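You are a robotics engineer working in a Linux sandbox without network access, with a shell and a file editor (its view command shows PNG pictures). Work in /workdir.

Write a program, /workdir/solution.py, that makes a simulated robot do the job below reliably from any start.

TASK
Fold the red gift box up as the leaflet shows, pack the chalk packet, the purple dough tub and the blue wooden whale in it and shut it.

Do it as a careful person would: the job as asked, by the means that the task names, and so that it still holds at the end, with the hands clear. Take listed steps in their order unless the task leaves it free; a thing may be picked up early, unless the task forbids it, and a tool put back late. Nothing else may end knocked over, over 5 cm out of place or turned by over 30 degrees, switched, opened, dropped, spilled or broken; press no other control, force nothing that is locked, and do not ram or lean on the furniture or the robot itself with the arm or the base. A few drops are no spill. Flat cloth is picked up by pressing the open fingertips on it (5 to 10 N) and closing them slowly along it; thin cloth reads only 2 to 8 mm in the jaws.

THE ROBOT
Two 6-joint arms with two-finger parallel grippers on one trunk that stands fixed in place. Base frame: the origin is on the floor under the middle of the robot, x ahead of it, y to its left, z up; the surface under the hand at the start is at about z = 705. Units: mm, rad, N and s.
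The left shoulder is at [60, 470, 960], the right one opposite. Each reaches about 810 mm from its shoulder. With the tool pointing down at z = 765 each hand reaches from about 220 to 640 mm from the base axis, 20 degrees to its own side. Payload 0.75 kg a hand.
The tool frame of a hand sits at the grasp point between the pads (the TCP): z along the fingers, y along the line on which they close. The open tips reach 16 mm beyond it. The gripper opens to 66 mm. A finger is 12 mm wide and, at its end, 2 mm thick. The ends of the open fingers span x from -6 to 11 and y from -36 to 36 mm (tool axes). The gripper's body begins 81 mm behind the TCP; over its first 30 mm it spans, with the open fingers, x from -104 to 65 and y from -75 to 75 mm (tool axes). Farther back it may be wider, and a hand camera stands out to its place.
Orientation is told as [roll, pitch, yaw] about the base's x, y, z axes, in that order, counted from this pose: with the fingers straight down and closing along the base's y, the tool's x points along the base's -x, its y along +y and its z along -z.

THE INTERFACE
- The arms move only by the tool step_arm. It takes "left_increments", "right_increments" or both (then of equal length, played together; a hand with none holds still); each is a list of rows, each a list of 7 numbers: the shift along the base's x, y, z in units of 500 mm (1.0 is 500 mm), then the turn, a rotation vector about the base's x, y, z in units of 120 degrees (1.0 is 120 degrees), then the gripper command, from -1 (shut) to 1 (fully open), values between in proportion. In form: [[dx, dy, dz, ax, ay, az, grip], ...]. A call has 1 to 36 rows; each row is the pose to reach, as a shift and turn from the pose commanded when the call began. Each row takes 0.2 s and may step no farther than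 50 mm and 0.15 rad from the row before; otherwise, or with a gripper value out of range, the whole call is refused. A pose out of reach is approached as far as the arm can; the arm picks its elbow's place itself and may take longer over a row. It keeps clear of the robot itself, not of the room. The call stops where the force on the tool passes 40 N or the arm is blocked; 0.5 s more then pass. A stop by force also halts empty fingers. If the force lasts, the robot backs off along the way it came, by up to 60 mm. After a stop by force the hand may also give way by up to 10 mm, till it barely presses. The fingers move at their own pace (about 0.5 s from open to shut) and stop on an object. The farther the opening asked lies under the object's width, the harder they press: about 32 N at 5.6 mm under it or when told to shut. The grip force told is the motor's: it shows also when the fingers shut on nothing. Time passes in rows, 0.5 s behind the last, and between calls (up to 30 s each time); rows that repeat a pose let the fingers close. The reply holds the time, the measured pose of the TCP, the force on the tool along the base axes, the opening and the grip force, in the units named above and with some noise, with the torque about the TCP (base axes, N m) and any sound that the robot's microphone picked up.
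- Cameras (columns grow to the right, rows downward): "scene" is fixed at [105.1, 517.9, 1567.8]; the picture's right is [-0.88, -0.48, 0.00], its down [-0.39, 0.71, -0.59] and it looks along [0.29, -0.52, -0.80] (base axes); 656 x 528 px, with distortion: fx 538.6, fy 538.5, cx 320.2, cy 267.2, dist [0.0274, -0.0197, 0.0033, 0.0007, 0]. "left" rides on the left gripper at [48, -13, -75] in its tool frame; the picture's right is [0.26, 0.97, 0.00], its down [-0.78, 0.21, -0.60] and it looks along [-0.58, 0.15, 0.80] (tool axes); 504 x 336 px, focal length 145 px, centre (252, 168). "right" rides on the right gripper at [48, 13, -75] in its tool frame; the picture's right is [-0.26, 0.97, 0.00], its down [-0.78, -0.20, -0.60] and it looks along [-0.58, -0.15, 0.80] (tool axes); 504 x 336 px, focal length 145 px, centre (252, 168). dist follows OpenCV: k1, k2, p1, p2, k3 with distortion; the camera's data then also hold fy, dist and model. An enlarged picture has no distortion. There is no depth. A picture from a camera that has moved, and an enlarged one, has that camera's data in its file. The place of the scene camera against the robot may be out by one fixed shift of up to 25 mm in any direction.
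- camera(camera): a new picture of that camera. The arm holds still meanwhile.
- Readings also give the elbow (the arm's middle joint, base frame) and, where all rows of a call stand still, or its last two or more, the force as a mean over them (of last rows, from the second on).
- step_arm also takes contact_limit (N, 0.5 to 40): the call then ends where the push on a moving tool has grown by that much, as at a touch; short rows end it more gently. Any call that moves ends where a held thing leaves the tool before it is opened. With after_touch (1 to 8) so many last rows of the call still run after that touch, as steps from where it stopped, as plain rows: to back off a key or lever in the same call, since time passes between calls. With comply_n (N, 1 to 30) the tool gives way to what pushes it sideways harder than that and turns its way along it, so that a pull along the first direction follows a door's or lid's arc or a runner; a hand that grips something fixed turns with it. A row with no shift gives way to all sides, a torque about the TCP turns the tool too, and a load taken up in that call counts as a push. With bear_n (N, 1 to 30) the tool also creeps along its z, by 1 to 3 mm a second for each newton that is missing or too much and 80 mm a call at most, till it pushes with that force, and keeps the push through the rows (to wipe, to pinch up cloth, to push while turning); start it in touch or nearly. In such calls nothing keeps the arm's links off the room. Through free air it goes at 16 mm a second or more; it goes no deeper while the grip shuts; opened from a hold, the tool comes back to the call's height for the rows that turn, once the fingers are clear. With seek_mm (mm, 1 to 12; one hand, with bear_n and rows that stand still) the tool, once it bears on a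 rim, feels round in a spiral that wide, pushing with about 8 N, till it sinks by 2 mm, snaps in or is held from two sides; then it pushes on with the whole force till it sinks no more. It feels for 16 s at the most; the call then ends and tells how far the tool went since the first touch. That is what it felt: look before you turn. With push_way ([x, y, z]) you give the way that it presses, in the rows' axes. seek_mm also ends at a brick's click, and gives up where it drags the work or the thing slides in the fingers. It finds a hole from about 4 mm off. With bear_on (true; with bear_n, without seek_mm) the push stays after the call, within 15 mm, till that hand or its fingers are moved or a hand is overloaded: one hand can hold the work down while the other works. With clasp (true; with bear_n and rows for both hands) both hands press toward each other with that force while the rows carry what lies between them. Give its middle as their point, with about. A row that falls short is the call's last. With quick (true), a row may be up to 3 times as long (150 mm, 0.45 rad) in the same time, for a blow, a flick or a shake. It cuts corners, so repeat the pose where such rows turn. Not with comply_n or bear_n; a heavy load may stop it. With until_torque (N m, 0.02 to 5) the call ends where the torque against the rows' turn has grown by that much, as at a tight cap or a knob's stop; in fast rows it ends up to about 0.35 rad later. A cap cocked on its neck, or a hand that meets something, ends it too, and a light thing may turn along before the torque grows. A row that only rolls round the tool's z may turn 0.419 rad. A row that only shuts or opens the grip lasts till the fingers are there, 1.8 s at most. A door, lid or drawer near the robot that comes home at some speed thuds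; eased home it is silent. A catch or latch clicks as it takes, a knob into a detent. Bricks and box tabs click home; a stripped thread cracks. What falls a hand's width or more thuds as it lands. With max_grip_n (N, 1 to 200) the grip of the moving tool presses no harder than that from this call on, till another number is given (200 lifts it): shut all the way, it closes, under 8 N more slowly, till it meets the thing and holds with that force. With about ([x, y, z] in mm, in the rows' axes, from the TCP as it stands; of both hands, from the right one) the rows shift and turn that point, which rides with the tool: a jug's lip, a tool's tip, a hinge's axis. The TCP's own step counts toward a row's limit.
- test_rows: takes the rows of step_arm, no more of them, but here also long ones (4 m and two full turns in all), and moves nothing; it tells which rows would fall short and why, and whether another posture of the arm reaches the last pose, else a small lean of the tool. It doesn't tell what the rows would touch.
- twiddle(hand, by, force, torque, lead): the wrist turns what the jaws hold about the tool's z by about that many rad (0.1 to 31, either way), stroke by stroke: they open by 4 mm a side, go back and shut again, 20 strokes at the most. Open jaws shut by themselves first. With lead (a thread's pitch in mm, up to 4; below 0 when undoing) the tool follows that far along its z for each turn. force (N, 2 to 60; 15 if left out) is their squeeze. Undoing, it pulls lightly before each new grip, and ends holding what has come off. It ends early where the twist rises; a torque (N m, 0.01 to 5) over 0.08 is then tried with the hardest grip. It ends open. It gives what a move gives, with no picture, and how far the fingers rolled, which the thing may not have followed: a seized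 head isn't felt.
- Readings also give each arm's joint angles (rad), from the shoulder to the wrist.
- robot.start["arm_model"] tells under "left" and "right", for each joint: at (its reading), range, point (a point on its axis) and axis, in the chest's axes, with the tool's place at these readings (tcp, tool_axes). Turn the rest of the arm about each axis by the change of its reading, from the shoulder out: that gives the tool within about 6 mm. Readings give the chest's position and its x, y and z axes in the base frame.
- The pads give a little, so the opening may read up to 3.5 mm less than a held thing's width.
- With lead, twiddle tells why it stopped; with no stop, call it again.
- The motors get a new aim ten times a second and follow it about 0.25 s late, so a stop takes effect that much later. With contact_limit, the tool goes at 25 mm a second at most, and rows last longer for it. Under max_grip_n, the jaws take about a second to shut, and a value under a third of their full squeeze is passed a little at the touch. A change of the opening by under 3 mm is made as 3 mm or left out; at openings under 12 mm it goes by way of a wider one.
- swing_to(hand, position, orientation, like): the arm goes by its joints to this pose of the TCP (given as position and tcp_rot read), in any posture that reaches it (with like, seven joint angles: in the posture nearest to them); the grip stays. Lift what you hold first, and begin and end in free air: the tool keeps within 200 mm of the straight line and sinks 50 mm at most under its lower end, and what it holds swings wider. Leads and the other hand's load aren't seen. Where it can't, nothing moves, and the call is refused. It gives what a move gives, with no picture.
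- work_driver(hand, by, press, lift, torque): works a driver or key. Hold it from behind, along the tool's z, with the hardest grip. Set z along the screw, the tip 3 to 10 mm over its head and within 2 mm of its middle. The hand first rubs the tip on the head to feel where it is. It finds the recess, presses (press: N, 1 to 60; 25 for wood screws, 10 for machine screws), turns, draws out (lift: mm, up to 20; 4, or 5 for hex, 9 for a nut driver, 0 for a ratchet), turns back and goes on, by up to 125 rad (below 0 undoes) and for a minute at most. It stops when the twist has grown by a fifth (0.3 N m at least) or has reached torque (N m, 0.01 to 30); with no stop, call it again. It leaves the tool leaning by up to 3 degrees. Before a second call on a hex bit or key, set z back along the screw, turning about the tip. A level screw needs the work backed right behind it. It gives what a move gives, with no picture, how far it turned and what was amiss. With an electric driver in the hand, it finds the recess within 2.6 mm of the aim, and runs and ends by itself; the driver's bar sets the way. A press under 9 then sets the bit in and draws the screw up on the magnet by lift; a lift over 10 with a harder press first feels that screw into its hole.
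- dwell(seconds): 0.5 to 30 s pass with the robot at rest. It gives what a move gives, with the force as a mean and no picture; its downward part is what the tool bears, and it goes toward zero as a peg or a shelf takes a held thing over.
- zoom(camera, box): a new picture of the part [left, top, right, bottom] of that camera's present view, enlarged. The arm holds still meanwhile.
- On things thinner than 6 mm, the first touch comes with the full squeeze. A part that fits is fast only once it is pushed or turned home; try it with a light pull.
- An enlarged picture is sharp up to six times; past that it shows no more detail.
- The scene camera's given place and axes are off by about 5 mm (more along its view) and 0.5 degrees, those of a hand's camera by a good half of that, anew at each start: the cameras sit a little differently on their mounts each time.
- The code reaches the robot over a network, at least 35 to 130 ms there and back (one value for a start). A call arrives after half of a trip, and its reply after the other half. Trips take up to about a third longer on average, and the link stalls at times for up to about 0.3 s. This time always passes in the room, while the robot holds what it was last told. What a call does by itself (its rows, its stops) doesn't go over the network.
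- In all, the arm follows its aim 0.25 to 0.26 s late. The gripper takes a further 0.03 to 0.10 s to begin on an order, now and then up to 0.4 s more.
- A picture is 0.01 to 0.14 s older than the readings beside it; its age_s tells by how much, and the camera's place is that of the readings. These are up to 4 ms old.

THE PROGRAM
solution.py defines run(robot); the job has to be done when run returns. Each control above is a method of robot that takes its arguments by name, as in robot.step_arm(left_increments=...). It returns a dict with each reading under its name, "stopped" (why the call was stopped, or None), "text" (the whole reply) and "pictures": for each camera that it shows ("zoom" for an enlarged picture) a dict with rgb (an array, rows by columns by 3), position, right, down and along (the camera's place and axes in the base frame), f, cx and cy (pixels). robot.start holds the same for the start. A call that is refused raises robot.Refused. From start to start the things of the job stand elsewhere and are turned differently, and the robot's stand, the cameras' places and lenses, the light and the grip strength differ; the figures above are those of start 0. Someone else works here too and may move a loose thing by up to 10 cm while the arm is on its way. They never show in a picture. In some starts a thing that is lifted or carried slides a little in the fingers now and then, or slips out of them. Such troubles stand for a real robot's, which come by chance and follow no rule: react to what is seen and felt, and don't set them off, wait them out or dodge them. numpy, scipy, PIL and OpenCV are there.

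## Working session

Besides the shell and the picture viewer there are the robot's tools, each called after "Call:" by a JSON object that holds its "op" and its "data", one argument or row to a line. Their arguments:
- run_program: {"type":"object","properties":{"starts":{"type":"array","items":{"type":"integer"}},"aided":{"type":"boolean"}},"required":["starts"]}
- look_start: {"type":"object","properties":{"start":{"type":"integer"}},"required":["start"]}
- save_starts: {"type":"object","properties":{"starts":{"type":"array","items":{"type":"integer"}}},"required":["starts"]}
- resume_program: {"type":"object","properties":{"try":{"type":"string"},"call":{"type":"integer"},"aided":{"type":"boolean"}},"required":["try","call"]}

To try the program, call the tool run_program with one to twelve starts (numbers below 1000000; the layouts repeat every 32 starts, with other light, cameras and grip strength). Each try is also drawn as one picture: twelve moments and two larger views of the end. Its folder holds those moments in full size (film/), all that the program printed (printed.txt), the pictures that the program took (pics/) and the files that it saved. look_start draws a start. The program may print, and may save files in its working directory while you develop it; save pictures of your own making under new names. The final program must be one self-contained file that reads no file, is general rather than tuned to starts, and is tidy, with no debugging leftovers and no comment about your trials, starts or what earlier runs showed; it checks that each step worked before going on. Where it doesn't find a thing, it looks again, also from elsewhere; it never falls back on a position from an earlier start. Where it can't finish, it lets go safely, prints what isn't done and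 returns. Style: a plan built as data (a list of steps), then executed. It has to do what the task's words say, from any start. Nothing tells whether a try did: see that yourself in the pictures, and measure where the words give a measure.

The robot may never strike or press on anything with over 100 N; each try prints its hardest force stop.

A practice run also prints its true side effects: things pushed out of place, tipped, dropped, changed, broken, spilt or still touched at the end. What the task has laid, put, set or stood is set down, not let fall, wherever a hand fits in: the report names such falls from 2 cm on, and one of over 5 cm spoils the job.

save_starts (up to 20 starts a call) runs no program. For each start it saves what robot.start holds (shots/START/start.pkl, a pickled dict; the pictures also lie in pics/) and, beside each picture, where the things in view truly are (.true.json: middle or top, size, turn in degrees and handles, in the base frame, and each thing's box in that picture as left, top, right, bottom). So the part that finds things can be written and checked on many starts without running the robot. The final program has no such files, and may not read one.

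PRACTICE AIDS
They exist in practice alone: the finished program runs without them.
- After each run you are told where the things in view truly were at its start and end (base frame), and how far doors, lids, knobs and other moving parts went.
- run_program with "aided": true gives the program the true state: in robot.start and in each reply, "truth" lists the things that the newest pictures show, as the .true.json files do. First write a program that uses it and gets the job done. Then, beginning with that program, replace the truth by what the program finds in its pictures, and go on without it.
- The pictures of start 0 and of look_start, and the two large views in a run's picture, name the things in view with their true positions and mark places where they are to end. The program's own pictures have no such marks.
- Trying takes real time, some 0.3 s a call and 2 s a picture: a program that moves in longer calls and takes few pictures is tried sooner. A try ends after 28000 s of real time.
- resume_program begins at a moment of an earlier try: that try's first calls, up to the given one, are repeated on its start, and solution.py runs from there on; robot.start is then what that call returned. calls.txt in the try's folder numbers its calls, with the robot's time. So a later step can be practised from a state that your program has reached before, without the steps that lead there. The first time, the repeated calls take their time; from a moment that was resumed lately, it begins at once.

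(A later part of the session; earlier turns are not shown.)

Call:
{"op": "run_program", "data": {
  "starts": [322,325,328,330,333,334,338,340,343,346,347,350]
}}

```text
start 322: the program ran to its end; ended at 2305 s after 1036 calls; force stops 0; side effects: none; picture: runs/161_start322/film.png
truly, at the start (base frame, mm): red gift box middle [489.0, 360.0, 706.0], turned 161.0 degrees; chalk packet middle [572.0, -105.0, 720.0], turned -92.0 degrees; red gift box inside top [488.0, 358.0, 708.0], turned 161.0 degrees; purple dough tub middle [486.0, -104.0, 725.0], turned -97.0 degrees; blue wooden whale middle [405.0, -79.0, 720.0], turned -105.0 degrees; tray of presents middle [487.0, -94.0, 712.0], turned -97.0 degrees; red gift box right lid wing middle [323.0, 202.0, 706.0], turned to 0.0 degrees (shut 90.0, open 0.0); red gift box lid middle [425.0, 171.0, 706.0], turned to -0.0 degrees (shut 90.0, open 0.0); red gift box right back ear middle [345.0, 301.0, 706.0], turned to 0.0 degrees (shut 90.0, open 0.0); red gift box back wall middle [456.0, 263.0, 706.0], turned to -0.0 degrees (shut 90.0, open 0.0); red gift box lid flap middle [395.0, 84.0, 706.0], turned to 0.0 degrees (shut 90.0, open 0.0); red gift box left lid wing middle [525.0, 134.0, 706.0], turned to 0.0 degrees (shut 90.0, open 0.0); red gift box right side middle [378.0, 398.0, 706.0], turned to 0.0 degrees (shut 90.0, open 0.0); red gift box left back ear middle [567.0, 226.0, 706.0], turned to 0.0 degrees (shut 90.0, open 0.0); middle birch drawer middle [481.0, -178.0, 591.0], slid to 0.0 (shut 0.0, open 304.0); red gift box left side middle [600.0, 323.0, 706.0], turned to 0.0 degrees (shut 90.0, open 0.0)
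truly, at the end (base frame, mm): red gift box middle [467.0, 177.0, 706.0], turned -19.0 degrees; chalk packet middle [434.0, 185.0, 718.0], turned -108.0 degrees; red gift box inside top [468.0, 178.0, 708.0], turned -19.0 degrees; purple dough tub middle [513.0, 204.0, 723.0], turned -85.0 degrees; blue wooden whale middle [490.0, 147.0, 718.0], turned -18.0 degrees; red gift box left back ear middle [431.0, 267.0, 732.0], turned to 89.5 degrees (shut 90.0, open 0.0); red gift box left lid wing middle [387.0, 209.0, 735.0], turned to 93.1 degrees (shut 90.0, open 0.0); red gift box back wall middle [492.0, 250.0, 732.0], turned to 87.7 degrees (shut 90.0, open 0.0); red gift box left side middle [380.0, 206.0, 732.0], turned to 89.7 degrees (shut 90.0, open 0.0); glockenspiel mallet middle [612.0, -370.0, 713.0], turned -90.0 degrees; sponge middle [635.0, -585.0, 721.0]; red gift box lid middle [469.0, 183.0, 754.0], turned to 94.8 degrees (shut 90.0, open 0.0)
truly, parts that move: red gift box right lid wing turns from 90 (shut) to 0 (open) degrees: 0 at the start, 0 to 158.5 on the way, 94.4 at the end; red gift box lid turns from 90 (shut) to 0 (open) degrees: -0 at the start, -0.3 to 94.8 on the way, 94.8 at the end; red gift box right back ear turns from 90 (shut) to 0 (open) degrees: 0 at the start, -28 to 147.1 on the way, 90.1 at the end; red gift box back wall turns from 90 (shut) to 0 (open) degrees: -0 at the start, -1.1 to 90.5 on the way, 87.7 at the end; red gift box lid flap turns from 90 (shut) to 0 (open) degrees: 0 at the start, 0 to 128.6 on the way, 85 at the end; red gift box left lid wing turns from 90 (shut) to 0 (open) degrees: 0 at the start, 0 to 155.9 on the way, 93.1 at the end; red gift box right side turns from 90 (shut) to 0 (open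) degrees: 0 at the start, 0 to 148.2 on the way, 89.7 at the end; red gift box left back ear turns from 90 (shut) to 0 (open) degrees: 0 at the start, -21.2 to 152.6 on the way, 89.5 at the end
The box is folded, packed and shut.

start 325: the program ran to its end; ended at 2605 s after 1158 calls; force stops 0; side effects: none; picture: runs/161_start325/film.png
truly, at the start (base frame, mm): red gift box middle [451.0, 171.0, 706.0], turned -174.0 degrees; chalk packet middle [473.0, -256.0, 720.0], turned -86.0 degrees; red gift box inside top [451.0, 169.0, 708.0], turned -174.0 degrees; purple dough tub middle [387.0, -264.0, 725.0], turned -91.0 degrees; blue wooden whale middle [304.0, -248.0, 720.0], turned -99.0 degrees; red gift box back wall middle [462.0, 69.0, 706.0], turned to -0.0 degrees (shut 90.0, open 0.0); red gift box right back ear middle [345.0, 57.0, 706.0], turned to 0.0 degrees (shut 90.0, open 0.0); red gift box right side middle [335.0, 159.0, 706.0], turned to 0.0 degrees (shut 90.0, open 0.0); red gift box lid middle [472.0, -28.0, 706.0], turned to 0.0 degrees (shut 90.0, open 0.0); red gift box right lid wing middle [366.0, -42.0, 706.0], turned to 0.0 degrees (shut 90.0, open 0.0); red gift box left back ear middle [578.0, 81.0, 706.0], turned to 0.0 degrees (shut 90.0, open 0.0); red gift box front wall middle [441.0, 272.0, 706.0], turned to -0.0 degrees (shut 90.0, open 0.0); red gift box right front ear middle [324.0, 261.0, 706.0], turned to -0.0 degrees (shut 90.0, open 0.0); red gift box left side middle [568.0, 183.0, 706.0], turned to 0.0 degrees (shut 90.0, open 0.0); tray of presents middle [387.0, -254.0, 712.0], turned -91.0 degrees; red gift box wall top middle [438.0, 301.0, 706.0], turned to -0.0 degrees (shut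 90.0, open 0.0)
truly, at the end (base frame, mm): red gift box middle [416.0, 148.0, 706.0], turned 18.0 degrees; glockenspiel mallet middle [512.0, -520.0, 713.0], turned -90.0 degrees; toy glockenspiel middle [600.0, -520.0, 718.0], turned -90.0 degrees; tray of presents middle [388.0, -254.0, 712.0], turned -91.0 degrees; red gift box back wall middle [391.0, 222.0, 732.0], turned to 87.7 degrees (shut 90.0, open 0.0); red gift box right back ear middle [452.0, 238.0, 732.0], turned to 89.5 degrees (shut 90.0, open 0.0); sponge middle [535.0, -735.0, 721.0]; green hexagon block middle [608.0, -349.0, 724.0], turned -39.0 degrees
truly, parts that move: red gift box back wall turns from 90 (shut) to 0 (open) degrees: -0 at the start, -1 to 90.5 on the way, 87.7 at the end; red gift box right back ear turns from 90 (shut) to 0 (open) degrees: 0 at the start, -73.4 to 148.3 on the way, 89.5 at the end; red gift box right side turns from 90 (shut) to 0 (open) degrees: 0 at the start, 0 to 159.3 on the way, 90.8 at the end; red gift box lid turns from 90 (shut) to 0 (open) degrees: 0 at the start, -0.3 to 94.5 on the way, 94.5 at the end; red gift box right lid wing turns from 90 (shut) to 0 (open) degrees: 0 at the start, 0 to 161.6 on the way, 96.8 at the end; red gift box left back ear turns from 90 (shut) to 0 (open) degrees: 0 at the start, -13.9 to 170.6 on the way, 89.7 at the end; red gift box front wall turns from 90 (shut) to 0 (open) degrees: -0 at the start, -0.2 to 98.3 on the way, 89.5 at the end; red gift box right front ear turns from 90 (shut) to 0 (open) degrees: -0 at the start, -73.4 to 142 on the way, 89.6 at the end
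The box is folded, packed and shut.

start 328: the program ran to its end; ended at 2343 s after 1045 calls; force stops 0; side effects: none; picture: runs/161_start328/film.png
truly, at the start (base frame, mm): red gift box middle [410.0, 224.0, 706.0], turned -16.0 degrees; chalk packet middle [524.0, -102.0, 720.0], turned -86.0 degrees; red gift box inside top [411.0, 226.0, 708.0], turned -16.0 degrees; purple dough tub middle [438.0, -111.0, 725.0], turned -91.0 degrees; blue wooden whale middle [355.0, -95.0, 720.0], turned -99.0 degrees; tray of presents middle [438.0, -101.0, 712.0], turned -91.0 degrees; red gift box inner wall middle [367.0, 70.0, 706.0], turned to -0.0 degrees (shut 90.0, open 0.0); red gift box back wall middle [438.0, 322.0, 706.0], turned to -0.0 degrees (shut 90.0, open 0.0); red gift box wall top middle [375.0, 98.0, 706.0], turned to -0.0 degrees (shut 90.0, open 0.0); red gift box right side middle [523.0, 192.0, 706.0], turned to 0.0 degrees (shut 90.0, open 0.0); red gift box front wall middle [383.0, 125.0, 706.0], turned to -0.0 degrees (shut 90.0, open 0.0); red gift box left side middle [298.0, 256.0, 706.0], turned to -0.0 degrees (shut 90.0, open 0.0); red gift box right front ear middle [495.0, 94.0, 706.0], turned to -0.0 degrees (shut 90.0, open 0.0); red gift box right back ear middle [551.0, 290.0, 706.0], turned to 0.0 degrees (shut 90.0, open 0.0); red gift box left back ear middle [325.0, 353.0, 706.0], turned to 0.0 degrees (shut 90.0, open 0.0); red gift box left front ear middle [270.0, 157.0, 706.0], turned to -0.0 degrees (shut 90.0, open 0.0)
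truly, at the end (base frame, mm): red gift box middle [439.0, 176.0, 706.0], turned -21.0 degrees; chalk packet middle [405.0, 194.0, 718.0], turned -111.0 degrees; red gift box inside top [440.0, 178.0, 708.0], turned -21.0 degrees; purple dough tub middle [484.0, 205.0, 723.0], turned 6.0 degrees; blue wooden whale middle [454.0, 144.0, 718.0], turned 160.0 degrees; red gift box left back ear middle [407.0, 267.0, 732.0], turned to 89.9 degrees (shut 90.0, open 0.0); sponge middle [585.0, -585.0, 721.0]; glockenspiel mallet middle [562.0, -370.0, 713.0], turned -90.0 degrees; red gift box back wall middle [468.0, 248.0, 732.0], turned to 87.9 degrees (shut 90.0, open 0.0); red gift box left lid wing middle [361.0, 212.0, 735.0], turned to 92.1 degrees (shut 90.0, open 0.0); red gift box left side middle [354.0, 209.0, 732.0], turned to 90.3 degrees (shut 90.0, open 0.0); red gift box lid middle [442.0, 183.0, 754.0], turned to 94.6 degrees (shut 90.0, open 0.0); dial middle [585.0, -760.0, 753.0], turned to 0.0 degrees (shut 0.0, open 355.0)
truly, parts that move: red gift box inner wall turns from 90 (shut) to 0 (open) degrees: -0 at the start, -0 to 110.3 on the way, 89.3 at the end; red gift box back wall turns from 90 (shut) to 0 (open) degrees: -0 at the start, -0.4 to 90.5 on the way, 87.9 at the end; red gift box wall top turns from 90 (shut) to 0 (open) degrees: -0 at the start, -0.1 to 99.1 on the way, 89.9 at the end; red gift box right side turns from 90 (shut) to 0 (open) degrees: 0 at the start, 0 to 144.4 on the way, 89.7 at the end; red gift box front wall turns from 90 (shut) to 0 (open) degrees: -0 at the start, -0.3 to 90.4 on the way, 89.4 at the end; red gift box left side turns from 90 (shut) to 0 (open) degrees: -0 at the start, -0 to 149.1 on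 the way, 90.3 at the end; red gift box right front ear turns from 90 (shut) to 0 (open) degrees: -0 at the start, -23 to 131.7 on the way, 89.6 at the end; red gift box right back ear turns from 90 (shut) to 0 (open) degrees: 0 at the start, -22.9 to 152.1 on the way, 90.9 at the end
The box is folded, packed and shut.

start 330: the program ran to its end; ended at 2528 s after 1181 calls; force stops 4, the hardest at 50 N; side effects: none; picture: runs/161_start330/film.png
truly, at the start (base frame, mm): red gift box middle [314.0, 355.0, 706.0], turned -158.0 degrees; chalk packet middle [242.0, -60.0, 720.0], turned 103.0 degrees; red gift box inside top [315.0, 353.0, 708.0], turned -158.0 degrees; purple dough tub middle [326.0, -38.0, 725.0], turned 98.0 degrees; blue wooden whale middle [411.0, -42.0, 720.0], turned 90.0 degrees; red gift box left side middle [422.0, 399.0, 706.0], turned to 0.0 degrees (shut 90.0, open 0.0); red gift box left front ear middle [384.0, 494.0, 706.0], turned to -0.0 degrees (shut 90.0, open 0.0); red gift box front wall middle [275.0, 450.0, 706.0], turned to -0.0 degrees (shut 90.0, open 0.0); red gift box wall top middle [264.0, 476.0, 706.0], turned to -0.0 degrees (shut 90.0, open 0.0); gift box leaflet middle [616.0, 423.0, 838.0], turned -81.0 degrees; red gift box inner wall middle [254.0, 503.0, 706.0], turned to 0.0 degrees (shut 90.0, open 0.0); tray of presents middle [327.0, -48.0, 712.0], turned 98.0 degrees; red gift box left back ear middle [461.0, 305.0, 706.0], turned to 0.0 degrees (shut 90.0, open 0.0); red gift box back wall middle [352.0, 260.0, 706.0], turned to -0.0 degrees (shut 90.0, open 0.0); red gift box right lid wing middle [292.0, 127.0, 706.0], turned to 0.0 degrees (shut 90.0, open 0.0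); red gift box right side middle [205.0, 311.0, 706.0], turned to 0.0 degrees (shut 90.0, open 0.0)
truly, at the end (base frame, mm): red gift box middle [343.0, 202.0, 706.0], turned -24.0 degrees; chalk packet middle [311.0, 220.0, 718.0], turned 67.0 degrees; red gift box inside top [344.0, 204.0, 708.0], turned -24.0 degrees; purple dough tub middle [389.0, 230.0, 723.0], turned -73.0 degrees; blue wooden whale middle [363.0, 171.0, 718.0], turned 156.0 degrees; sponge middle [485.0, -535.0, 721.0]; red gift box left back ear middle [316.0, 295.0, 731.0], turned to 89.8 degrees (shut 90.0, open 0.0); dial middle [485.0, -710.0, 753.0], turned to 0.0 degrees (shut 0.0, open 355.0); glockenspiel mallet middle [462.0, -320.0, 713.0], turned -90.0 degrees; red gift box back wall middle [375.0, 273.0, 732.0], turned to 87.7 degrees (shut 90.0, open 0.0); gift box leaflet middle [617.0, 423.0, 838.0], turned -81.0 degrees; kitchen timer middle [485.0, -710.0, 722.0], turned -100.0 degrees; red gift box left lid wing middle [268.0, 241.0, 735.0], turned to 97.7 degrees (shut 90.0, open 0.0); red gift box left side middle [260.0, 239.0, 732.0], turned to 91.3 degrees (shut 90.0, open 0.0); red gift box lid middle [346.0, 209.0, 755.0], turned to 94.6 degrees (shut 90.0, open 0.0); red gift box right back ear middle [430.0, 244.0, 732.0], turned to 89.5 degrees (shut 90.0, open 0.0)
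truly, parts that move: red gift box left side turns from 90 (shut) to 0 (open) degrees: 0 at the start, 0 to 149.2 on the way, 91.3 at the end; red gift box left front ear turns from 90 (shut) to 0 (open) degrees: -0 at the start, -31.7 to 136.5 on the way, 89.6 at the end; red gift box front wall turns from 90 (shut) to 0 (open) degrees: -0 at the start, -0.3 to 92.4 on the way, 89.5 at the end; red gift box wall top turns from 90 (shut) to 0 (open) degrees: -0 at the start, -0.2 to 102.4 on the way, 91.7 at the end; red gift box inner wall turns from 90 (shut) to 0 (open) degrees: 0 at the start, -0.1 to 109.6 on the way, 87.5 at the end; red gift box left back ear turns from 90 (shut) to 0 (open) degrees: 0 at the start, -32.2 to 158.8 on the way, 89.8 at the end; red gift box back wall turns from 90 (shut) to 0 (open) degrees: -0 at the start, -2.1 to 90.5 on the way, 87.7 at the end; red gift box right lid wing turns from 90 (shut) to 0 (open) degrees: 0 at the start, 0 to 164 on the way, 98.1 at the end
Trying again to pack the chalk packet, since the hand met something on its way down.
Trying again to pack the chalk packet, since the chalk packet has not come along.
The box is folded, packed and shut.

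start 333: the program ran to its end; ended at 2889 s after 1311 calls; force stops 1, the hardest at 40 N; side effects: none; picture: runs/161_start333/film.png
truly, at the start (base frame, mm): red gift box middle [520.0, 326.0, 706.0], turned 168.0 degrees; chalk packet middle [618.0, -125.0, 720.0], turned -88.0 degrees; red gift box inside top [520.0, 324.0, 708.0], turned 168.0 degrees; purple dough tub middle [531.0, -131.0, 725.0], turned -93.0 degrees; blue wooden whale middle [449.0, -111.0, 720.0], turned -101.0 degrees; red gift box lid flap middle [460.0, 41.0, 706.0], turned to 0.0 degrees (shut 90.0, open 0.0); red gift box right lid wing middle [374.0, 150.0, 706.0], turned to 0.0 degrees (shut 90.0, open 0.0); red gift box right back ear middle [385.0, 250.0, 706.0], turned to 0.0 degrees (shut 90.0, open 0.0); tray of presents middle [532.0, -121.0, 712.0], turned -93.0 degrees; red gift box lid middle [479.0, 131.0, 706.0], turned to -0.0 degrees (shut 90.0, open 0.0); red gift box back wall middle [499.0, 226.0, 706.0], turned to -0.0 degrees (shut 90.0, open 0.0); red gift box right side middle [405.0, 350.0, 706.0], turned to 0.0 degrees (shut 90.0, open 0.0); red gift box left lid wing middle [583.0, 106.0, 706.0], turned to 0.0 degrees (shut 90.0, open 0.0); red gift box left back ear middle [614.0, 203.0, 706.0], turned to 0.0 degrees (shut 90.0, open 0.0); red gift box right front ear middle [426.0, 450.0, 706.0], turned to -0.0 degrees (shut 90.0, open 0.0); red gift box front wall middle [541.0, 426.0, 706.0], turned to -0.0 degrees (shut 90.0, open 0.0)
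truly, at the end (base frame, mm): red gift box middle [503.0, 106.0, 706.0], turned 7.0 degrees; chalk packet middle [470.0, 104.0, 718.0], turned -83.0 degrees; red gift box inside top [503.0, 108.0, 708.0], turned 7.0 degrees; purple dough tub middle [532.0, 153.0, 723.0], turned 34.0 degrees; blue wooden whale middle [540.0, 89.0, 718.0], turned -174.0 degrees
truly, parts that move: red gift box lid flap turns from 90 (shut) to 0 (open) degrees: 0 at the start, 0 to 127.2 on the way, 86.1 at the end; red gift box right lid wing turns from 90 (shut) to 0 (open) degrees: 0 at the start, 0 to 160.2 on the way, 95.8 at the end; red gift box right back ear turns from 90 (shut) to 0 (open) degrees: 0 at the start, -21.1 to 147.1 on the way, 89.5 at the end; red gift box lid turns from 90 (shut) to 0 (open) degrees: -0 at the start, -0.3 to 93.8 on the way, 93.8 at the end; red gift box back wall turns from 90 (shut) to 0 (open) degrees: -0 at the start, -0.5 to 90.5 on the way, 88.4 at the end; red gift box right side turns from 90 (shut) to 0 (open) degrees: 0 at the start, 0 to 143.7 on the way, 89.5 at the end; red gift box left lid wing turns from 90 (shut) to 0 (open) degrees: 0 at the start, 0 to 156.1 on the way, 93.1 at the end; red gift box left back ear turns from 90 (shut) to 0 (open) degrees: 0 at the start, -25.2 to 159.9 on the way, 89.9 at the end
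The box is folded, packed and shut.

start 334: the program ran to its end; ended at 2509 s after 1173 calls; force stops 2, the hardest at 41 N; side effects: none; picture: runs/161_start334/film.png
truly, at the start (base frame, mm): red gift box middle [320.0, 302.0, 706.0], turned -171.0 degrees; chalk packet middle [424.0, -116.0, 720.0], turned -79.0 degrees; red gift box inside top [320.0, 300.0, 708.0], turned -171.0 degrees; purple dough tub middle [339.0, -135.0, 725.0], turned -84.0 degrees; blue wooden whale middle [255.0, -128.0, 720.0], turned -92.0 degrees; red gift box lid flap middle [364.0, 13.0, 706.0], turned to 0.0 degrees (shut 90.0, open 0.0); red gift box right lid wing middle [245.0, 86.0, 706.0], turned to 0.0 degrees (shut 90.0, open 0.0); tray of presents middle [338.0, -125.0, 712.0], turned -84.0 degrees; red gift box lid middle [350.0, 105.0, 706.0], turned to 0.0 degrees (shut 90.0, open 0.0); red gift box right back ear middle [219.0, 184.0, 706.0], turned to 0.0 degrees (shut 90.0, open 0.0); red gift box left lid wing middle [455.0, 118.0, 706.0], turned to 0.0 degrees (shut 90.0, open 0.0); red gift box back wall middle [335.0, 201.0, 706.0], turned to -0.0 degrees (shut 90.0, open 0.0); red gift box left side middle [436.0, 319.0, 706.0], turned to 0.0 degrees (shut 90.0, open 0.0); blue stacking ring middle [535.0, 30.0, 714.0], turned -90.0 degrees; red gift box left back ear middle [451.0, 219.0, 706.0], turned to 0.0 degrees (shut 90.0, open 0.0); blue cylinder block middle [558.0, -93.0, 724.0], turned -73.0 degrees
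truly, at the end (base frame, mm): red gift box middle [386.0, 183.0, 706.0], turned 14.0 degrees; sponge middle [485.0, -585.0, 721.0]; glockenspiel mallet middle [462.0, -370.0, 713.0], turned -90.0 degrees; red gift box back wall middle [367.0, 258.0, 732.0], turned to 87.7 degrees (shut 90.0, open 0.0); red gift box right back ear middle [429.0, 270.0, 732.0], turned to 89.5 degrees (shut 90.0, open 0.0); gift box leaflet middle [644.0, 388.0, 838.0], turned -82.0 degrees; red gift box left back ear middle [307.0, 238.0, 732.0], turned to 90.1 degrees (shut 90.0, open 0.0); toy glockenspiel middle [550.0, -370.0, 718.0], turned -90.0 degrees; red gift box lid middle [385.0, 190.0, 754.0], turned to 94.8 degrees (shut 90.0, open 0.0); red gift box right side middle [475.0, 206.0, 732.0], turned to 90.6 degrees (shut 90.0, open 0.0)
truly, parts that move: red gift box lid flap turns from 90 (shut) to 0 (open) degrees: 0 at the start, 0 to 118.7 on the way, 85 at the end; red gift box right lid wing turns from 90 (shut) to 0 (open) degrees: 0 at the start, 0 to 159.7 on the way, 95.5 at the end; red gift box lid turns from 90 (shut) to 0 (open) degrees: 0 at the start, -0.3 to 94.8 on the way, 94.8 at the end; red gift box right back ear turns from 90 (shut) to 0 (open) degrees: 0 at the start, -44.3 to 151.7 on the way, 89.5 at the end; red gift box left lid wing turns from 90 (shut) to 0 (open) degrees: 0 at the start, 0 to 157.6 on the way, 93.9 at the end; red gift box back wall turns from 90 (shut) to 0 (open) degrees: -0 at the start, -0.8 to 90.5 on the way, 87.7 at the end; red gift box left side turns from 90 (shut) to 0 (open) degrees: 0 at the start, 0 to 148 on the way, 89.7 at the end; red gift box left back ear turns from 90 (shut) to 0 (open) degrees: 0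 at the start, -27.8 to 171.2 on the way, 90.1 at the end
The box is folded, packed and shut.

start 338: the program ran to its end; ended at 2480 s after 1163 calls; force stops 1, the hardest at 45 N; side effects: none; picture: runs/161_start338/film.png
truly, at the start (base frame, mm): red gift box middle [308.0, 161.0, 706.0], turned -148.0 degrees; chalk packet middle [402.0, -308.0, 720.0], turned -103.0 degrees; red gift box inside top [309.0, 159.0, 708.0], turned -148.0 degrees; purple dough tub middle [317.0, -291.0, 725.0], turned -108.0 degrees; blue wooden whale middle [242.0, -250.0, 720.0], turned -116.0 degrees; red gift box back wall middle [361.0, 74.0, 706.0], turned to -0.0 degrees (shut 90.0, open 0.0); red gift box left back ear middle [461.0, 136.0, 706.0], turned to 0.0 degrees (shut 90.0, open 0.0); red gift box left side middle [408.0, 222.0, 706.0], turned to 0.0 degrees (shut 90.0, open 0.0); red gift box lid middle [412.0, -9.0, 706.0], turned to 0.0 degrees (shut 90.0, open 0.0); red gift box left lid wing middle [505.0, 44.0, 706.0], turned to 0.0 degrees (shut 90.0, open 0.0); blue cylinder block middle [558.0, -243.0, 724.0], turned -73.0 degrees; green hexagon block middle [558.0, -349.0, 724.0], turned -39.0 degrees; yellow triangle block middle [585.0, -293.0, 724.0], turned -56.0 degrees; red gift box right back ear middle [261.0, 13.0, 706.0], turned to 0.0 degrees (shut 90.0, open 0.0); tray of presents middle [320.0, -281.0, 712.0], turned -108.0 degrees; red gift box right side middle [208.0, 100.0, 706.0], turned to 0.0 degrees (shut 90.0, open 0.0)
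truly, at the end (base frame, mm): red gift box middle [355.0, 166.0, 706.0], turned -17.0 degrees; red gift box inside top [356.0, 167.0, 708.0], turned -17.0 degrees; glockenspiel mallet middle [462.0, -520.0, 713.0], turned -90.0 degrees; toy glockenspiel middle [550.0, -520.0, 718.0], turned -90.0 degrees; red gift box left back ear middle [316.0, 254.0, 732.0], turned to 89.5 degrees (shut 90.0, open 0.0); tray of presents middle [320.0, -281.0, 712.0], turned -108.0 degrees; red gift box back wall middle [378.0, 240.0, 732.0], turned to 88.0 degrees (shut 90.0, open 0.0); sponge middle [485.0, -735.0, 721.0]; green hexagon block middle [558.0, -349.0, 724.0], turned -39.0 degrees; red gift box right back ear middle [437.0, 217.0, 732.0], turned to 89.8 degrees (shut 90.0, open 0.0); red gift box left lid wing middle [275.0, 195.0, 735.0], turned to 94.9 degrees (shut 90.0, open 0.0); red gift box lid middle [357.0, 172.0, 754.0], turned to 94.4 degrees (shut 90.0, open 0.0); red gift box left side middle [268.0, 192.0, 732.0], turned to 89.6 degrees (shut 90.0, open 0.0); yellow triangle block middle [585.0, -293.0, 724.0], turned -56.0 degrees
truly, parts that move: red gift box back wall turns from 90 (shut) to 0 (open) degrees: -0 at the start, -0.6 to 90.6 on the way, 88 at the end; red gift box left back ear turns from 90 (shut) to 0 (open) degrees: 0 at the start, -32.1 to 154.7 on the way, 89.5 at the end; red gift box left side turns from 90 (shut) to 0 (open) degrees: 0 at the start, 0 to 149.1 on the way, 89.6 at the end; red gift box lid turns from 90 (shut) to 0 (open) degrees: 0 at the start, -0.2 to 94.4 on the way, 94.4 at the end; red gift box left lid wing turns from 90 (shut) to 0 (open) degrees: 0 at the start, 0 to 158.7 on the way, 94.9 at the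 end; red gift box right back ear turns from 90 (shut) to 0 (open) degrees: 0 at the start, -23.3 to 158.1 on the way, 89.8 at the end; red gift box right side turns from 90 (shut) to 0 (open) degrees: 0 at the start, 0 to 144.5 on the way, 89.7 at the end; red gift box right lid wing turns from 90 (shut) to 0 (open) degrees: 0 at the start, 0 to 162.1 on the way, 96.8 at the end
Trying again to pack the chalk packet, since the chalk packet is not where it was.
The box is folded, packed and shut.

start 340: the program ran to its end; ended at 2383 s after 1116 calls; force stops 0; side effects: none; picture: runs/161_start340/film.png
truly, at the start (base frame, mm): red gift box middle [357.0, 278.0, 706.0], turned 28.0 degrees; chalk packet middle [476.0, -120.0, 720.0], turned -85.0 degrees; red gift box inside top [356.0, 279.0, 708.0], turned 28.0 degrees; purple dough tub middle [390.0, -130.0, 725.0], turned -90.0 degrees; blue wooden whale middle [307.0, -115.0, 720.0], turned -98.0 degrees; tray of presents middle [390.0, -120.0, 712.0], turned -90.0 degrees; red gift box right side middle [461.0, 333.0, 706.0], turned to -0.0 degrees (shut 90.0, open 0.0); red gift box left front ear middle [302.0, 132.0, 706.0], turned to -0.0 degrees (shut 90.0, open 0.0); red gift box front wall middle [405.0, 187.0, 706.0], turned to -0.0 degrees (shut 90.0, open 0.0); red gift box back wall middle [309.0, 368.0, 706.0], turned to -0.0 degrees (shut 90.0, open 0.0); red gift box right front ear middle [509.0, 242.0, 706.0], turned to -0.0 degrees (shut 90.0, open 0.0); red gift box wall top middle [419.0, 162.0, 706.0], turned to -0.0 degrees (shut 90.0, open 0.0); red gift box right back ear middle [413.0, 423.0, 706.0], turned to 0.0 degrees (shut 90.0, open 0.0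); red gift box inner wall middle [432.0, 137.0, 706.0], turned to 0.0 degrees (shut 90.0, open 0.0); red gift box left side middle [254.0, 223.0, 706.0], turned to 0.0 degrees (shut 90.0, open 0.0); red gift box left back ear middle [206.0, 313.0, 706.0], turned to 0.0 degrees (shut 90.0, open 0.0)
truly, at the end (base frame, mm): red gift box middle [365.0, 188.0, 706.0], turned 15.0 degrees; red gift box inside top [365.0, 189.0, 708.0], turned 15.0 degrees; sponge middle [535.0, -585.0, 721.0]; glockenspiel mallet middle [512.0, -370.0, 713.0], turned -90.0 degrees; red gift box back wall middle [345.0, 263.0, 732.0], turned to 87.6 degrees (shut 90.0, open 0.0); red gift box right back ear middle [407.0, 275.0, 732.0], turned to 89.4 degrees (shut 90.0, open 0.0); red gift box left back ear middle [285.0, 242.0, 732.0], turned to 89.9 degrees (shut 90.0, open 0.0); dial middle [535.0, -760.0, 753.0], turned to 0.0 degrees (shut 0.0, open 355.0); red gift box lid middle [363.0, 195.0, 756.0], turned to 93.2 degrees (shut 90.0, open 0.0); red gift box right lid wing middle [446.0, 214.0, 737.0], turned to 96.0 degrees (shut 90.0, open 0.0); toy glockenspiel middle [600.0, -370.0, 718.0], turned -90.0 degrees; kitchen timer middle [535.0, -760.0, 722.0], turned -100.0 degrees; right birch drawer middle [381.0, -599.0, 591.0], slid to 0.0 (shut 0.0, open 304.0); gift box leaflet middle [675.0, 370.0, 838.0], turned -89.0 degrees; red gift box right side middle [454.0, 212.0, 732.0], turned to 89.4 degrees (shut 90.0, open 0.0)
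truly, parts that move: red gift box right side turns from 90 (shut) to 0 (open) degrees: -0 at the start, -0 to 147.9 on the way, 89.4 at the end; red gift box left front ear turns from 90 (shut) to 0 (open) degrees: -0 at the start, -42.5 to 145 on the way, 89.6 at the end; red gift box front wall turns from 90 (shut) to 0 (open) degrees: -0 at the start, -2.1 to 94.1 on the way, 89.4 at the end; red gift box back wall turns from 90 (shut) to 0 (open) degrees: -0 at the start, -1 to 90.6 on the way, 87.6 at the end; red gift box right front ear turns from 90 (shut) to 0 (open) degrees: -0 at the start, -27.8 to 128.2 on the way, 89.6 at the end; red gift box wall top turns from 90 (shut) to 0 (open) degrees: -0 at the start, -0.1 to 98.6 on the way, 89.8 at the end; red gift box right back ear turns from 90 (shut) to 0 (open) degrees: 0 at the start, -27.8 to 153.9 on the way, 89.4 at the end; red gift box inner wall turns from 90 (shut) to 0 (open) degrees: 0 at the start, 0 to 109.5 on the way, 89.4 at the end
The box is folded, packed and shut.

start 343: the program ran to its end; ended at 2620 s after 1092 calls; force stops 1, the hardest at 40 N; side effects: none; picture: runs/161_start343/film.png
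truly, at the start (base frame, mm): red gift box middle [340.0, 249.0, 706.0], turned 6.0 degrees; chalk packet middle [470.0, -84.0, 720.0], turned -84.0 degrees; red gift box inside top [340.0, 250.0, 708.0], turned 6.0 degrees; purple dough tub middle [384.0, -95.0, 725.0], turned -89.0 degrees; blue wooden whale middle [301.0, -81.0, 720.0], turned -97.0 degrees; red gift box right side middle [456.0, 260.0, 706.0], turned to 0.0 degrees (shut 90.0, open 0.0); red gift box right back ear middle [446.0, 361.0, 706.0], turned to 0.0 degrees (shut 90.0, open 0.0); tray of presents middle [384.0, -85.0, 712.0], turned -89.0 degrees; red gift box right front ear middle [466.0, 158.0, 706.0], turned to -0.0 degrees (shut 90.0, open 0.0); red gift box back wall middle [330.0, 350.0, 706.0], turned to -0.0 degrees (shut 90.0, open 0.0); gift box leaflet middle [694.0, 384.0, 838.0], turned -86.0 degrees; red gift box right lid wing middle [426.0, 460.0, 706.0], turned to 0.0 degrees (shut 90.0, open 0.0); red gift box front wall middle [350.0, 147.0, 706.0], turned to -0.0 degrees (shut 90.0, open 0.0); red gift box wall top middle [353.0, 118.0, 706.0], turned to -0.0 degrees (shut 90.0, open 0.0); red gift box lid middle [320.0, 447.0, 706.0], turned to 0.0 degrees (shut 90.0, open 0.0); red gift box inner wall middle [355.0, 90.0, 706.0], turned to -0.0 degrees (shut 90.0, open 0.0)
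truly, at the end (base frame, mm): red gift box middle [371.0, 211.0, 706.0], turned -13.0 degrees; chalk packet middle [335.0, 197.0, 718.0], turned -96.0 degrees; red gift box inside top [372.0, 212.0, 708.0], turned -13.0 degrees; purple dough tub middle [409.0, 208.0, 723.0], turned 57.0 degrees; blue wooden whale middle [395.0, 167.0, 718.0], turned 160.0 degrees; red gift box lid flap middle [387.0, 275.0, 869.0], turned to 70.3 degrees (shut 90.0, open 0.0); red gift box left lid wing middle [308.0, 313.0, 796.0], turned to 94.6 degrees (shut 90.0, open 0.0); red gift box lid middle [395.0, 313.0, 798.0], turned to 78.6 degrees (shut 90.0, open 0.0); red gift box right lid wing middle [473.0, 275.0, 796.0], turned to 97.8 degrees (shut 90.0, open 0.0); red gift box left back ear middle [324.0, 290.0, 732.0], turned to 103.6 degrees (shut 90.0, open 0.0); sponge middle [535.0, -585.0, 721.0]; glockenspiel mallet middle [512.0, -370.0, 713.0], turned -90.0 degrees; red gift box back wall middle [394.0, 308.0, 718.0], turned to 25.6 degrees (shut 90.0, open 0.0); red gift box right back ear middle [449.0, 261.0, 732.0], turned to 103.6 degrees (shut 90.0, open 0.0); red gift box left side middle [282.0, 232.0, 732.0], turned to 89.2 degrees (shut 90.0, open 0.0); toy glockenspiel middle [600.0, -370.0, 718.0], turned -90.0 degrees
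truly, parts that move: red gift box right side turns from 90 (shut) to 0 (open) degrees: 0 at the start, 0 to 146.8 on the way, 89.2 at the end; red gift box right back ear turns from 90 (shut) to 0 (open) degrees: 0 at the start, -28 to 165.8 on the way, 103.6 at the end; red gift box right front ear turns from 90 (shut) to 0 (open) degrees: -0 at the start, -28 to 130.8 on the way, 89.6 at the end; red gift box back wall turns from 90 (shut) to 0 (open) degrees: -0 at the start, -0.7 to 90.5 on the way, 25.6 at the end; red gift box right lid wing turns from 90 (shut) to 0 (open) degrees: 0 at the start, 0 to 162.7 on the way, 97.8 at the end; red gift box front wall turns from 90 (shut) to 0 (open) degrees: -0 at the start, -0.3 to 90.5 on the way, 89.4 at the end; red gift box wall top turns from 90 (shut) to 0 (open) degrees: -0 at the start, -0.4 to 103.5 on the way, 91 at the end; red gift box lid turns from 90 (shut) to 0 (open) degrees: 0 at the start, -0.3 to 127.1 on the way, 78.6 at the end
Stopped, since it has not worked in several tries. Not done: shut the lid

start 346: the program ran to its end; ended at 2751 s after 1185 calls; force stops 4, the hardest at 42 N; side effects: none; picture: runs/161_start346/film.png
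truly, at the start (base frame, mm): red gift box middle [367.0, 186.0, 706.0], turned 141.0 degrees; chalk packet middle [476.0, -220.0, 720.0], turned -85.0 degrees; red gift box inside top [366.0, 185.0, 708.0], turned 141.0 degrees; purple dough tub middle [390.0, -230.0, 725.0], turned -90.0 degrees; blue wooden whale middle [307.0, -215.0, 720.0], turned -98.0 degrees; tray of presents middle [390.0, -220.0, 712.0], turned -90.0 degrees; red gift box left lid wing middle [322.0, -38.0, 706.0], turned to 0.0 degrees (shut 90.0, open 0.0); red gift box back wall middle [302.0, 107.0, 706.0], turned to -0.0 degrees (shut 90.0, open 0.0); red gift box left back ear middle [393.0, 33.0, 706.0], turned to 0.0 degrees (shut 90.0, open 0.0); blue cylinder block middle [608.0, -193.0, 724.0], turned -73.0 degrees; red gift box lid middle [241.0, 31.0, 706.0], turned to -0.0 degrees (shut 90.0, open 0.0); red gift box left side middle [458.0, 112.0, 706.0], turned to -0.0 degrees (shut 90.0, open 0.0); red gift box lid flap middle [183.0, -40.0, 706.0], turned to 0.0 degrees (shut 90.0, open 0.0); blue stacking ring middle [585.0, -70.0, 714.0], turned -90.0 degrees; green hexagon block middle [608.0, -299.0, 724.0], turned -39.0 degrees; yellow triangle block middle [635.0, -243.0, 724.0], turned -56.0 degrees
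truly, at the end (base frame, mm): red gift box middle [478.0, 66.0, 706.0], turned 22.0 degrees; chalk packet middle [445.0, 48.0, 718.0], turned 113.0 degrees; red gift box inside top [477.0, 68.0, 708.0], turned 22.0 degrees; purple dough tub middle [504.0, 101.0, 723.0], turned -75.0 degrees; blue wooden whale middle [518.0, 51.0, 718.0], turned 22.0 degrees; glockenspiel mallet middle [512.0, -470.0, 713.0], turned -90.0 degrees; sponge middle [535.0, -685.0, 721.0]; toy glockenspiel middle [600.0, -470.0, 718.0], turned -90.0 degrees; tray of presents middle [390.0, -220.0, 712.0], turned -90.0 degrees; red gift box lid flap middle [456.0, 120.0, 902.0], turned to 19.1 degrees (shut 90.0, open 0.0); red gift box lid middle [444.0, 149.0, 816.0], turned to 53.0 degrees (shut 90.0, open 0.0)
truly, parts that move: red gift box left lid wing turns from 90 (shut) to 0 (open) degrees: 0 at the start, 0 to 151.2 on the way, 84.6 at the end; red gift box back wall turns from 90 (shut) to 0 (open) degrees: -0 at the start, -0.6 to 90.7 on the way, 52.2 at the end; red gift box left back ear turns from 90 (shut) to 0 (open) degrees: 0 at the start, -26.9 to 160 on the way, 96 at the end; red gift box lid turns from 90 (shut) to 0 (open) degrees: -0 at the start, -0.3 to 88.5 on the way, 53 at the end; red gift box left side turns from 90 (shut) to 0 (open) degrees: -0 at the start, -0 to 145.8 on the way, 89.1 at the end; red gift box lid flap turns from 90 (shut) to 0 (open) degrees: 0 at the start, 0 to 126.9 on the way, 19.1 at the end; red gift box right back ear turns from 90 (shut) to 0 (open) degrees: 0 at the start, -27.9 to 162 on the way, 97.3 at the end; red gift box right lid wing turns from 90 (shut) to 0 (open) degrees: 0 at the start, 0 to 160.7 on the way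, 96.5 at the end
Trying again to pack the purple dough tub, since the purple dough tub is not where it was.
Trying again to shut the lid, since the hand met something on its way down.
Trying again to shut the lid, since the hand met something on its way down.
Stopped, since the hand met something on its way down. Not done: shut the lid

start 347: the program ran to its end; ended at 2148 s after 984 calls; force stops 0; side effects: none; picture: runs/161_start347/film.png
truly, at the start (base frame, mm): red gift box middle [463.0, 394.0, 706.0], turned -179.0 degrees; chalk packet middle [521.0, -107.0, 720.0], turned -94.0 degrees; red gift box inside top [463.0, 393.0, 708.0], turned -179.0 degrees; purple dough tub middle [435.0, -104.0, 725.0], turned -99.0 degrees; blue wooden whale middle [355.0, -77.0, 720.0], turned -107.0 degrees; red gift box right back ear middle [349.0, 290.0, 706.0], turned to 0.0 degrees (shut 90.0, open 0.0); red gift box right lid wing middle [361.0, 190.0, 706.0], turned to 0.0 degrees (shut 90.0, open 0.0); tray of presents middle [436.0, -94.0, 712.0], turned -99.0 degrees; red gift box right side middle [346.0, 392.0, 706.0], turned to 0.0 degrees (shut 90.0, open 0.0); red gift box back wall middle [465.0, 292.0, 706.0], turned to -0.0 degrees (shut 90.0, open 0.0); red gift box lid middle [467.0, 195.0, 706.0], turned to 0.0 degrees (shut 90.0, open 0.0); red gift box right front ear middle [344.0, 494.0, 706.0], turned to -0.0 degrees (shut 90.0, open 0.0); red gift box lid flap middle [469.0, 103.0, 706.0], turned to 0.0 degrees (shut 90.0, open 0.0); red gift box left back ear middle [582.0, 295.0, 706.0], turned to 0.0 degrees (shut 90.0, open 0.0); red gift box front wall middle [461.0, 497.0, 706.0], turned to -0.0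 degrees (shut 90.0, open 0.0); red gift box left lid wing middle [574.0, 194.0, 706.0], turned to 0.0 degrees (shut 90.0, open 0.0)
truly, at the end (base frame, mm): red gift box middle [401.0, 212.0, 706.0], turned -17.0 degrees; red gift box inside top [401.0, 214.0, 708.0], turned -17.0 degrees; purple dough tub middle [448.0, 241.0, 723.0], turned 35.0 degrees; red gift box left back ear middle [363.0, 300.0, 732.0], turned to 89.9 degrees (shut 90.0, open 0.0); red gift box back wall middle [424.0, 286.0, 732.0], turned to 87.7 degrees (shut 90.0, open 0.0); red gift box left lid wing middle [320.0, 242.0, 735.0], turned to 93.2 degrees (shut 90.0, open 0.0); red gift box left side middle [314.0, 239.0, 732.0], turned to 90.6 degrees (shut 90.0, open 0.0); sponge middle [585.0, -585.0, 721.0]; red gift box lid middle [403.0, 219.0, 754.0], turned to 94.8 degrees (shut 90.0, open 0.0); glockenspiel mallet middle [562.0, -370.0, 713.0], turned -90.0 degrees; red gift box right back ear middle [482.0, 263.0, 732.0], turned to 89.5 degrees (shut 90.0, open 0.0); dial middle [585.0, -760.0, 753.0], turned to 0.0 degrees (shut 0.0, open 355.0); right birch drawer middle [431.0, -599.0, 591.0], slid to 0.0 (shut 0.0, open 304.0)
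truly, parts that move: red gift box right back ear turns from 90 (shut) to 0 (open) degrees: 0 at the start, -50.9 to 153.9 on the way, 89.5 at the end; red gift box right lid wing turns from 90 (shut) to 0 (open) degrees: 0 at the start, 0 to 161.7 on the way, 96.7 at the end; red gift box right side turns from 90 (shut) to 0 (open) degrees: 0 at the start, 0 to 153.9 on the way, 90.7 at the end; red gift box back wall turns from 90 (shut) to 0 (open) degrees: -0 at the start, -1 to 90.6 on the way, 87.7 at the end; red gift box lid turns from 90 (shut) to 0 (open) degrees: 0 at the start, -0.3 to 94.8 on the way, 94.8 at the end; red gift box right front ear turns from 90 (shut) to 0 (open) degrees: -0 at the start, -50.5 to 137 on the way, 89.6 at the end; red gift box lid flap turns from 90 (shut) to 0 (open) degrees: 0 at the start, 0 to 128.6 on the way, 84.9 at the end; red gift box left back ear turns from 90 (shut) to 0 (open) degrees: 0 at the start, -22.5 to 158.6 on the way, 89.9 at the end
The box is folded, packed and shut.

start 350: the program ran to its end; ended at 2541 s after 1127 calls; force stops 0; side effects: none; picture: runs/161_start350/film.png
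truly, at the start (base frame, mm): red gift box middle [366.0, 238.0, 706.0], turned 145.0 degrees; chalk packet middle [475.0, -177.0, 720.0], turned -83.0 degrees; red gift box inside top [365.0, 237.0, 708.0], turned 145.0 degrees; purple dough tub middle [389.0, -189.0, 725.0], turned -88.0 degrees; blue wooden whale middle [306.0, -177.0, 720.0], turned -96.0 degrees; red gift box back wall middle [308.0, 154.0, 706.0], turned to -0.0 degrees (shut 90.0, open 0.0); red gift box left back ear middle [404.0, 88.0, 706.0], turned to 0.0 degrees (shut 90.0, open 0.0); red gift box left side middle [462.0, 172.0, 706.0], turned to -0.0 degrees (shut 90.0, open 0.0); red gift box lid middle [252.0, 74.0, 706.0], turned to -0.0 degrees (shut 90.0, open 0.0); red gift box left lid wing middle [338.0, 11.0, 706.0], turned to 0.0 degrees (shut 90.0, open 0.0); red gift box front wall middle [424.0, 322.0, 706.0], turned to -0.0 degrees (shut 90.0, open 0.0); red gift box left front ear middle [520.0, 256.0, 706.0], turned to -0.0 degrees (shut 90.0, open 0.0); tray of presents middle [389.0, -179.0, 712.0], turned -88.0 degrees; red gift box right back ear middle [212.0, 221.0, 706.0], turned to 0.0 degrees (shut 90.0, open 0.0); red gift box right side middle [269.0, 305.0, 706.0], turned to 0.0 degrees (shut 90.0, open 0.0); red gift box wall top middle [440.0, 346.0, 706.0], turned to -0.0 degrees (shut 90.0, open 0.0)
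truly, at the end (base frame, mm): red gift box middle [399.0, 133.0, 706.0], turned 1.0 degrees; red gift box inside top [399.0, 134.0, 708.0], turned 1.0 degrees; glockenspiel mallet middle [512.0, -420.0, 713.0], turned -90.0 degrees; sponge middle [535.0, -635.0, 721.0]; red gift box left back ear middle [334.0, 205.0, 732.0], turned to 89.5 degrees (shut 90.0, open 0.0); red gift box back wall middle [397.0, 210.0, 732.0], turned to 88.2 degrees (shut 90.0, open 0.0); toy glockenspiel middle [600.0, -420.0, 718.0], turned -90.0 degrees; red gift box right back ear middle [460.0, 207.0, 732.0], turned to 89.5 degrees (shut 90.0, open 0.0); gift box leaflet middle [671.0, 335.0, 838.0], turned -85.0 degrees; right birch drawer middle [381.0, -649.0, 591.0], slid to 0.0 (shut 0.0, open 304.0)
truly, parts that move: red gift box back wall turns from 90 (shut) to 0 (open) degrees: -0 at the start, -0.5 to 90.5 on the way, 88.2 at the end; red gift box left back ear turns from 90 (shut) to 0 (open) degrees: 0 at the start, -22.6 to 147 on the way, 89.5 at the end; red gift box left side turns from 90 (shut) to 0 (open) degrees: -0 at the start, -0 to 144.3 on the way, 89.7 at the end; red gift box lid turns from 90 (shut) to 0 (open) degrees: -0 at the start, -0.7 to 94.4 on the way, 94.4 at the end; red gift box left lid wing turns from 90 (shut) to 0 (open) degrees: 0 at the start, 0 to 161.3 on the way, 96.2 at the end; red gift box front wall turns from 90 (shut) to 0 (open) degrees: -0 at the start, -0.2 to 90.8 on the way, 89.5 at the end; red gift box left front ear turns from 90 (shut) to 0 (open) degrees: -0 at the start, -22.7 to 133.4 on the way, 89.6 at the end; red gift box right back ear turns from 90 (shut) to 0 (open) degrees: 0 at the start, -27.9 to 160.5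 on the way, 89.5 at the end
The box is folded, packed and shut.
```

```bash
cd /workdir; cat > pics.py <<'E'
import glob,cv2,numpy as np,re,sys
run,a,b=sys.argv[1],int(sys.argv[2]),int(sys.argv[3])
fs=sorted(glob.glob('runs/%s/pics/*.png'%run),key=lambda f:int(f.split('/')[-1].split('_')[0]))
fs=fs[a:b or None];ims=[]
for f in fs:
    im=cv2.resize(((cv2.imread(f)/255.)**.6*255).astype('u1'),(378,252));cv2.putText(im,f.split('/')[-1][:-4],(3,15),0,.5,(0,255,255),1);ims.append(im)
while len(ims)%4: ims.append(ims[0]*0)
cv2.imwrite(sys.argv[4] if len(sys.argv)>4 else 'o.png',np.vstack([np.hstack(ims[i:i+4]) for i in range(0,len(ims),4)]))
E
python3 pics.py 161_start343 -16 0; python3 pics.py 161_start346 -20 0 o2.png; tail -150 runs/161_start343/calls.txt | awk '{printf "%s %d %s; ",$1,$2,substr($4,1,2)}'
```

```text
943 2084 st; 944 2089 st; 945 2092 st; 946 2095 st; 947 2097 st; 948 2099 st; 949 2101 st; 950 2103 st; 951 2106 st; 952 2110 st; 953 2111 st; 954 2112 st; 955 2114 sw; 956 2115 st; 957 2117 st; 958 2119 sw; 959 2120 st; 960 2121 dw; 961 2121 zo; 962 2125 sw; 963 2126 dw; 964 2126 zo; 965 2128 sw; 966 2130 sw; 967 2131 dw; 968 2131 ca; 969 2133 st; 970 2134 st; 971 2136 sw; 972 2137 st; 973 2141 st; 974 2145 st; 975 2147 st; 976 2149 st; 977 2151 st; 978 2153 st; 979 2154 st; 980 2157 st; 981 2160 st; 982 2164 st; 983 2195 dw; 984 2226 dw; 985 2256 dw; 986 2260 st; 987 2261 st; 988 2263 sw; 989 2264 st; 990 2267 sw; 991 2268 dw; 992 2268 zo; 993 2270 st; 994 2272 sw; 995 2273 dw; 996 2273 zo; 997 2277 sw; 998 2279 st; 999 2280 dw; 1000 2280 ca; 1001 2282 st; 1002 2283 st; 1003 2284 st; 1004 2285 st; 1005 2286 st; 1006 2287 st; 1007 2288 dw; 1008 2289 dw; 1009 2291 st; 1010 2293 st; 1011 2294 st; 1012 2296 st; 1013 2297 st; 1014 2299 sw; 1015 2300 dw; 1016 2300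 zo; 1017 2301 sw; 1018 2302 dw; 1019 2302 zo; 1020 2305 sw; 1021 2306 dw; 1022 2306 zo; 1023 2308 sw; 1024 2311 sw; 1025 2312 st; 1026 2313 dw; 1027 2313 ca; 1028 2316 st; 1029 2317 sw; 1030 2319 st; 1031 2327 st; 1032 2328 st; 1033 2332 st; 1034 2334 st; 1035 2336 st; 1036 2338 st; 1037 2340 st; 1038 2341 st; 1039 2344 st; 1040 2347 st; 1041 2350 st; 1042 2381 dw; 1043 2411 dw; 1044 2442 dw; 1045 2445 st; 1046 2447 st; 1047 2448 st; 1048 2450 sw; 1049 2451 st; 1050 2452 st; 1051 2456 sw; 1052 2457 st; 1053 2458 dw; 1054 2458 zo; 1055 2461 sw; 1056 2463 dw; 1057 2463 zo; 1058 2465 sw; 1059 2467 sw; 1060 2468 st; 1061 2469 dw; 1062 2470 ca; 1063 2472 st; 1064 2474 sw; 1065 2475 st; 1066 2483 st; 1067 2486 st; 1068 2489 st; 1069 2491 st; 1070 2492 st; 1071 2494 st; 1072 2496 st; 1073 2498 st; 1074 2502 st; 1075 2505 st; 1076 2535 dw; 1077 2566 dw; 1078 2596 dw; 1079 2600 st; 1080 2601 st; 1081 2603 st; 1082 2605 sw; 1083 2606 st; 1084 2607 st; 1085 2610 sw; 1086 2611 dw; 1087 2612 zo; 1088 2614 st; 1089 2616 sw; 1090 2617 dw; 1091 2617 zo; 1092 2619 sw; 
```

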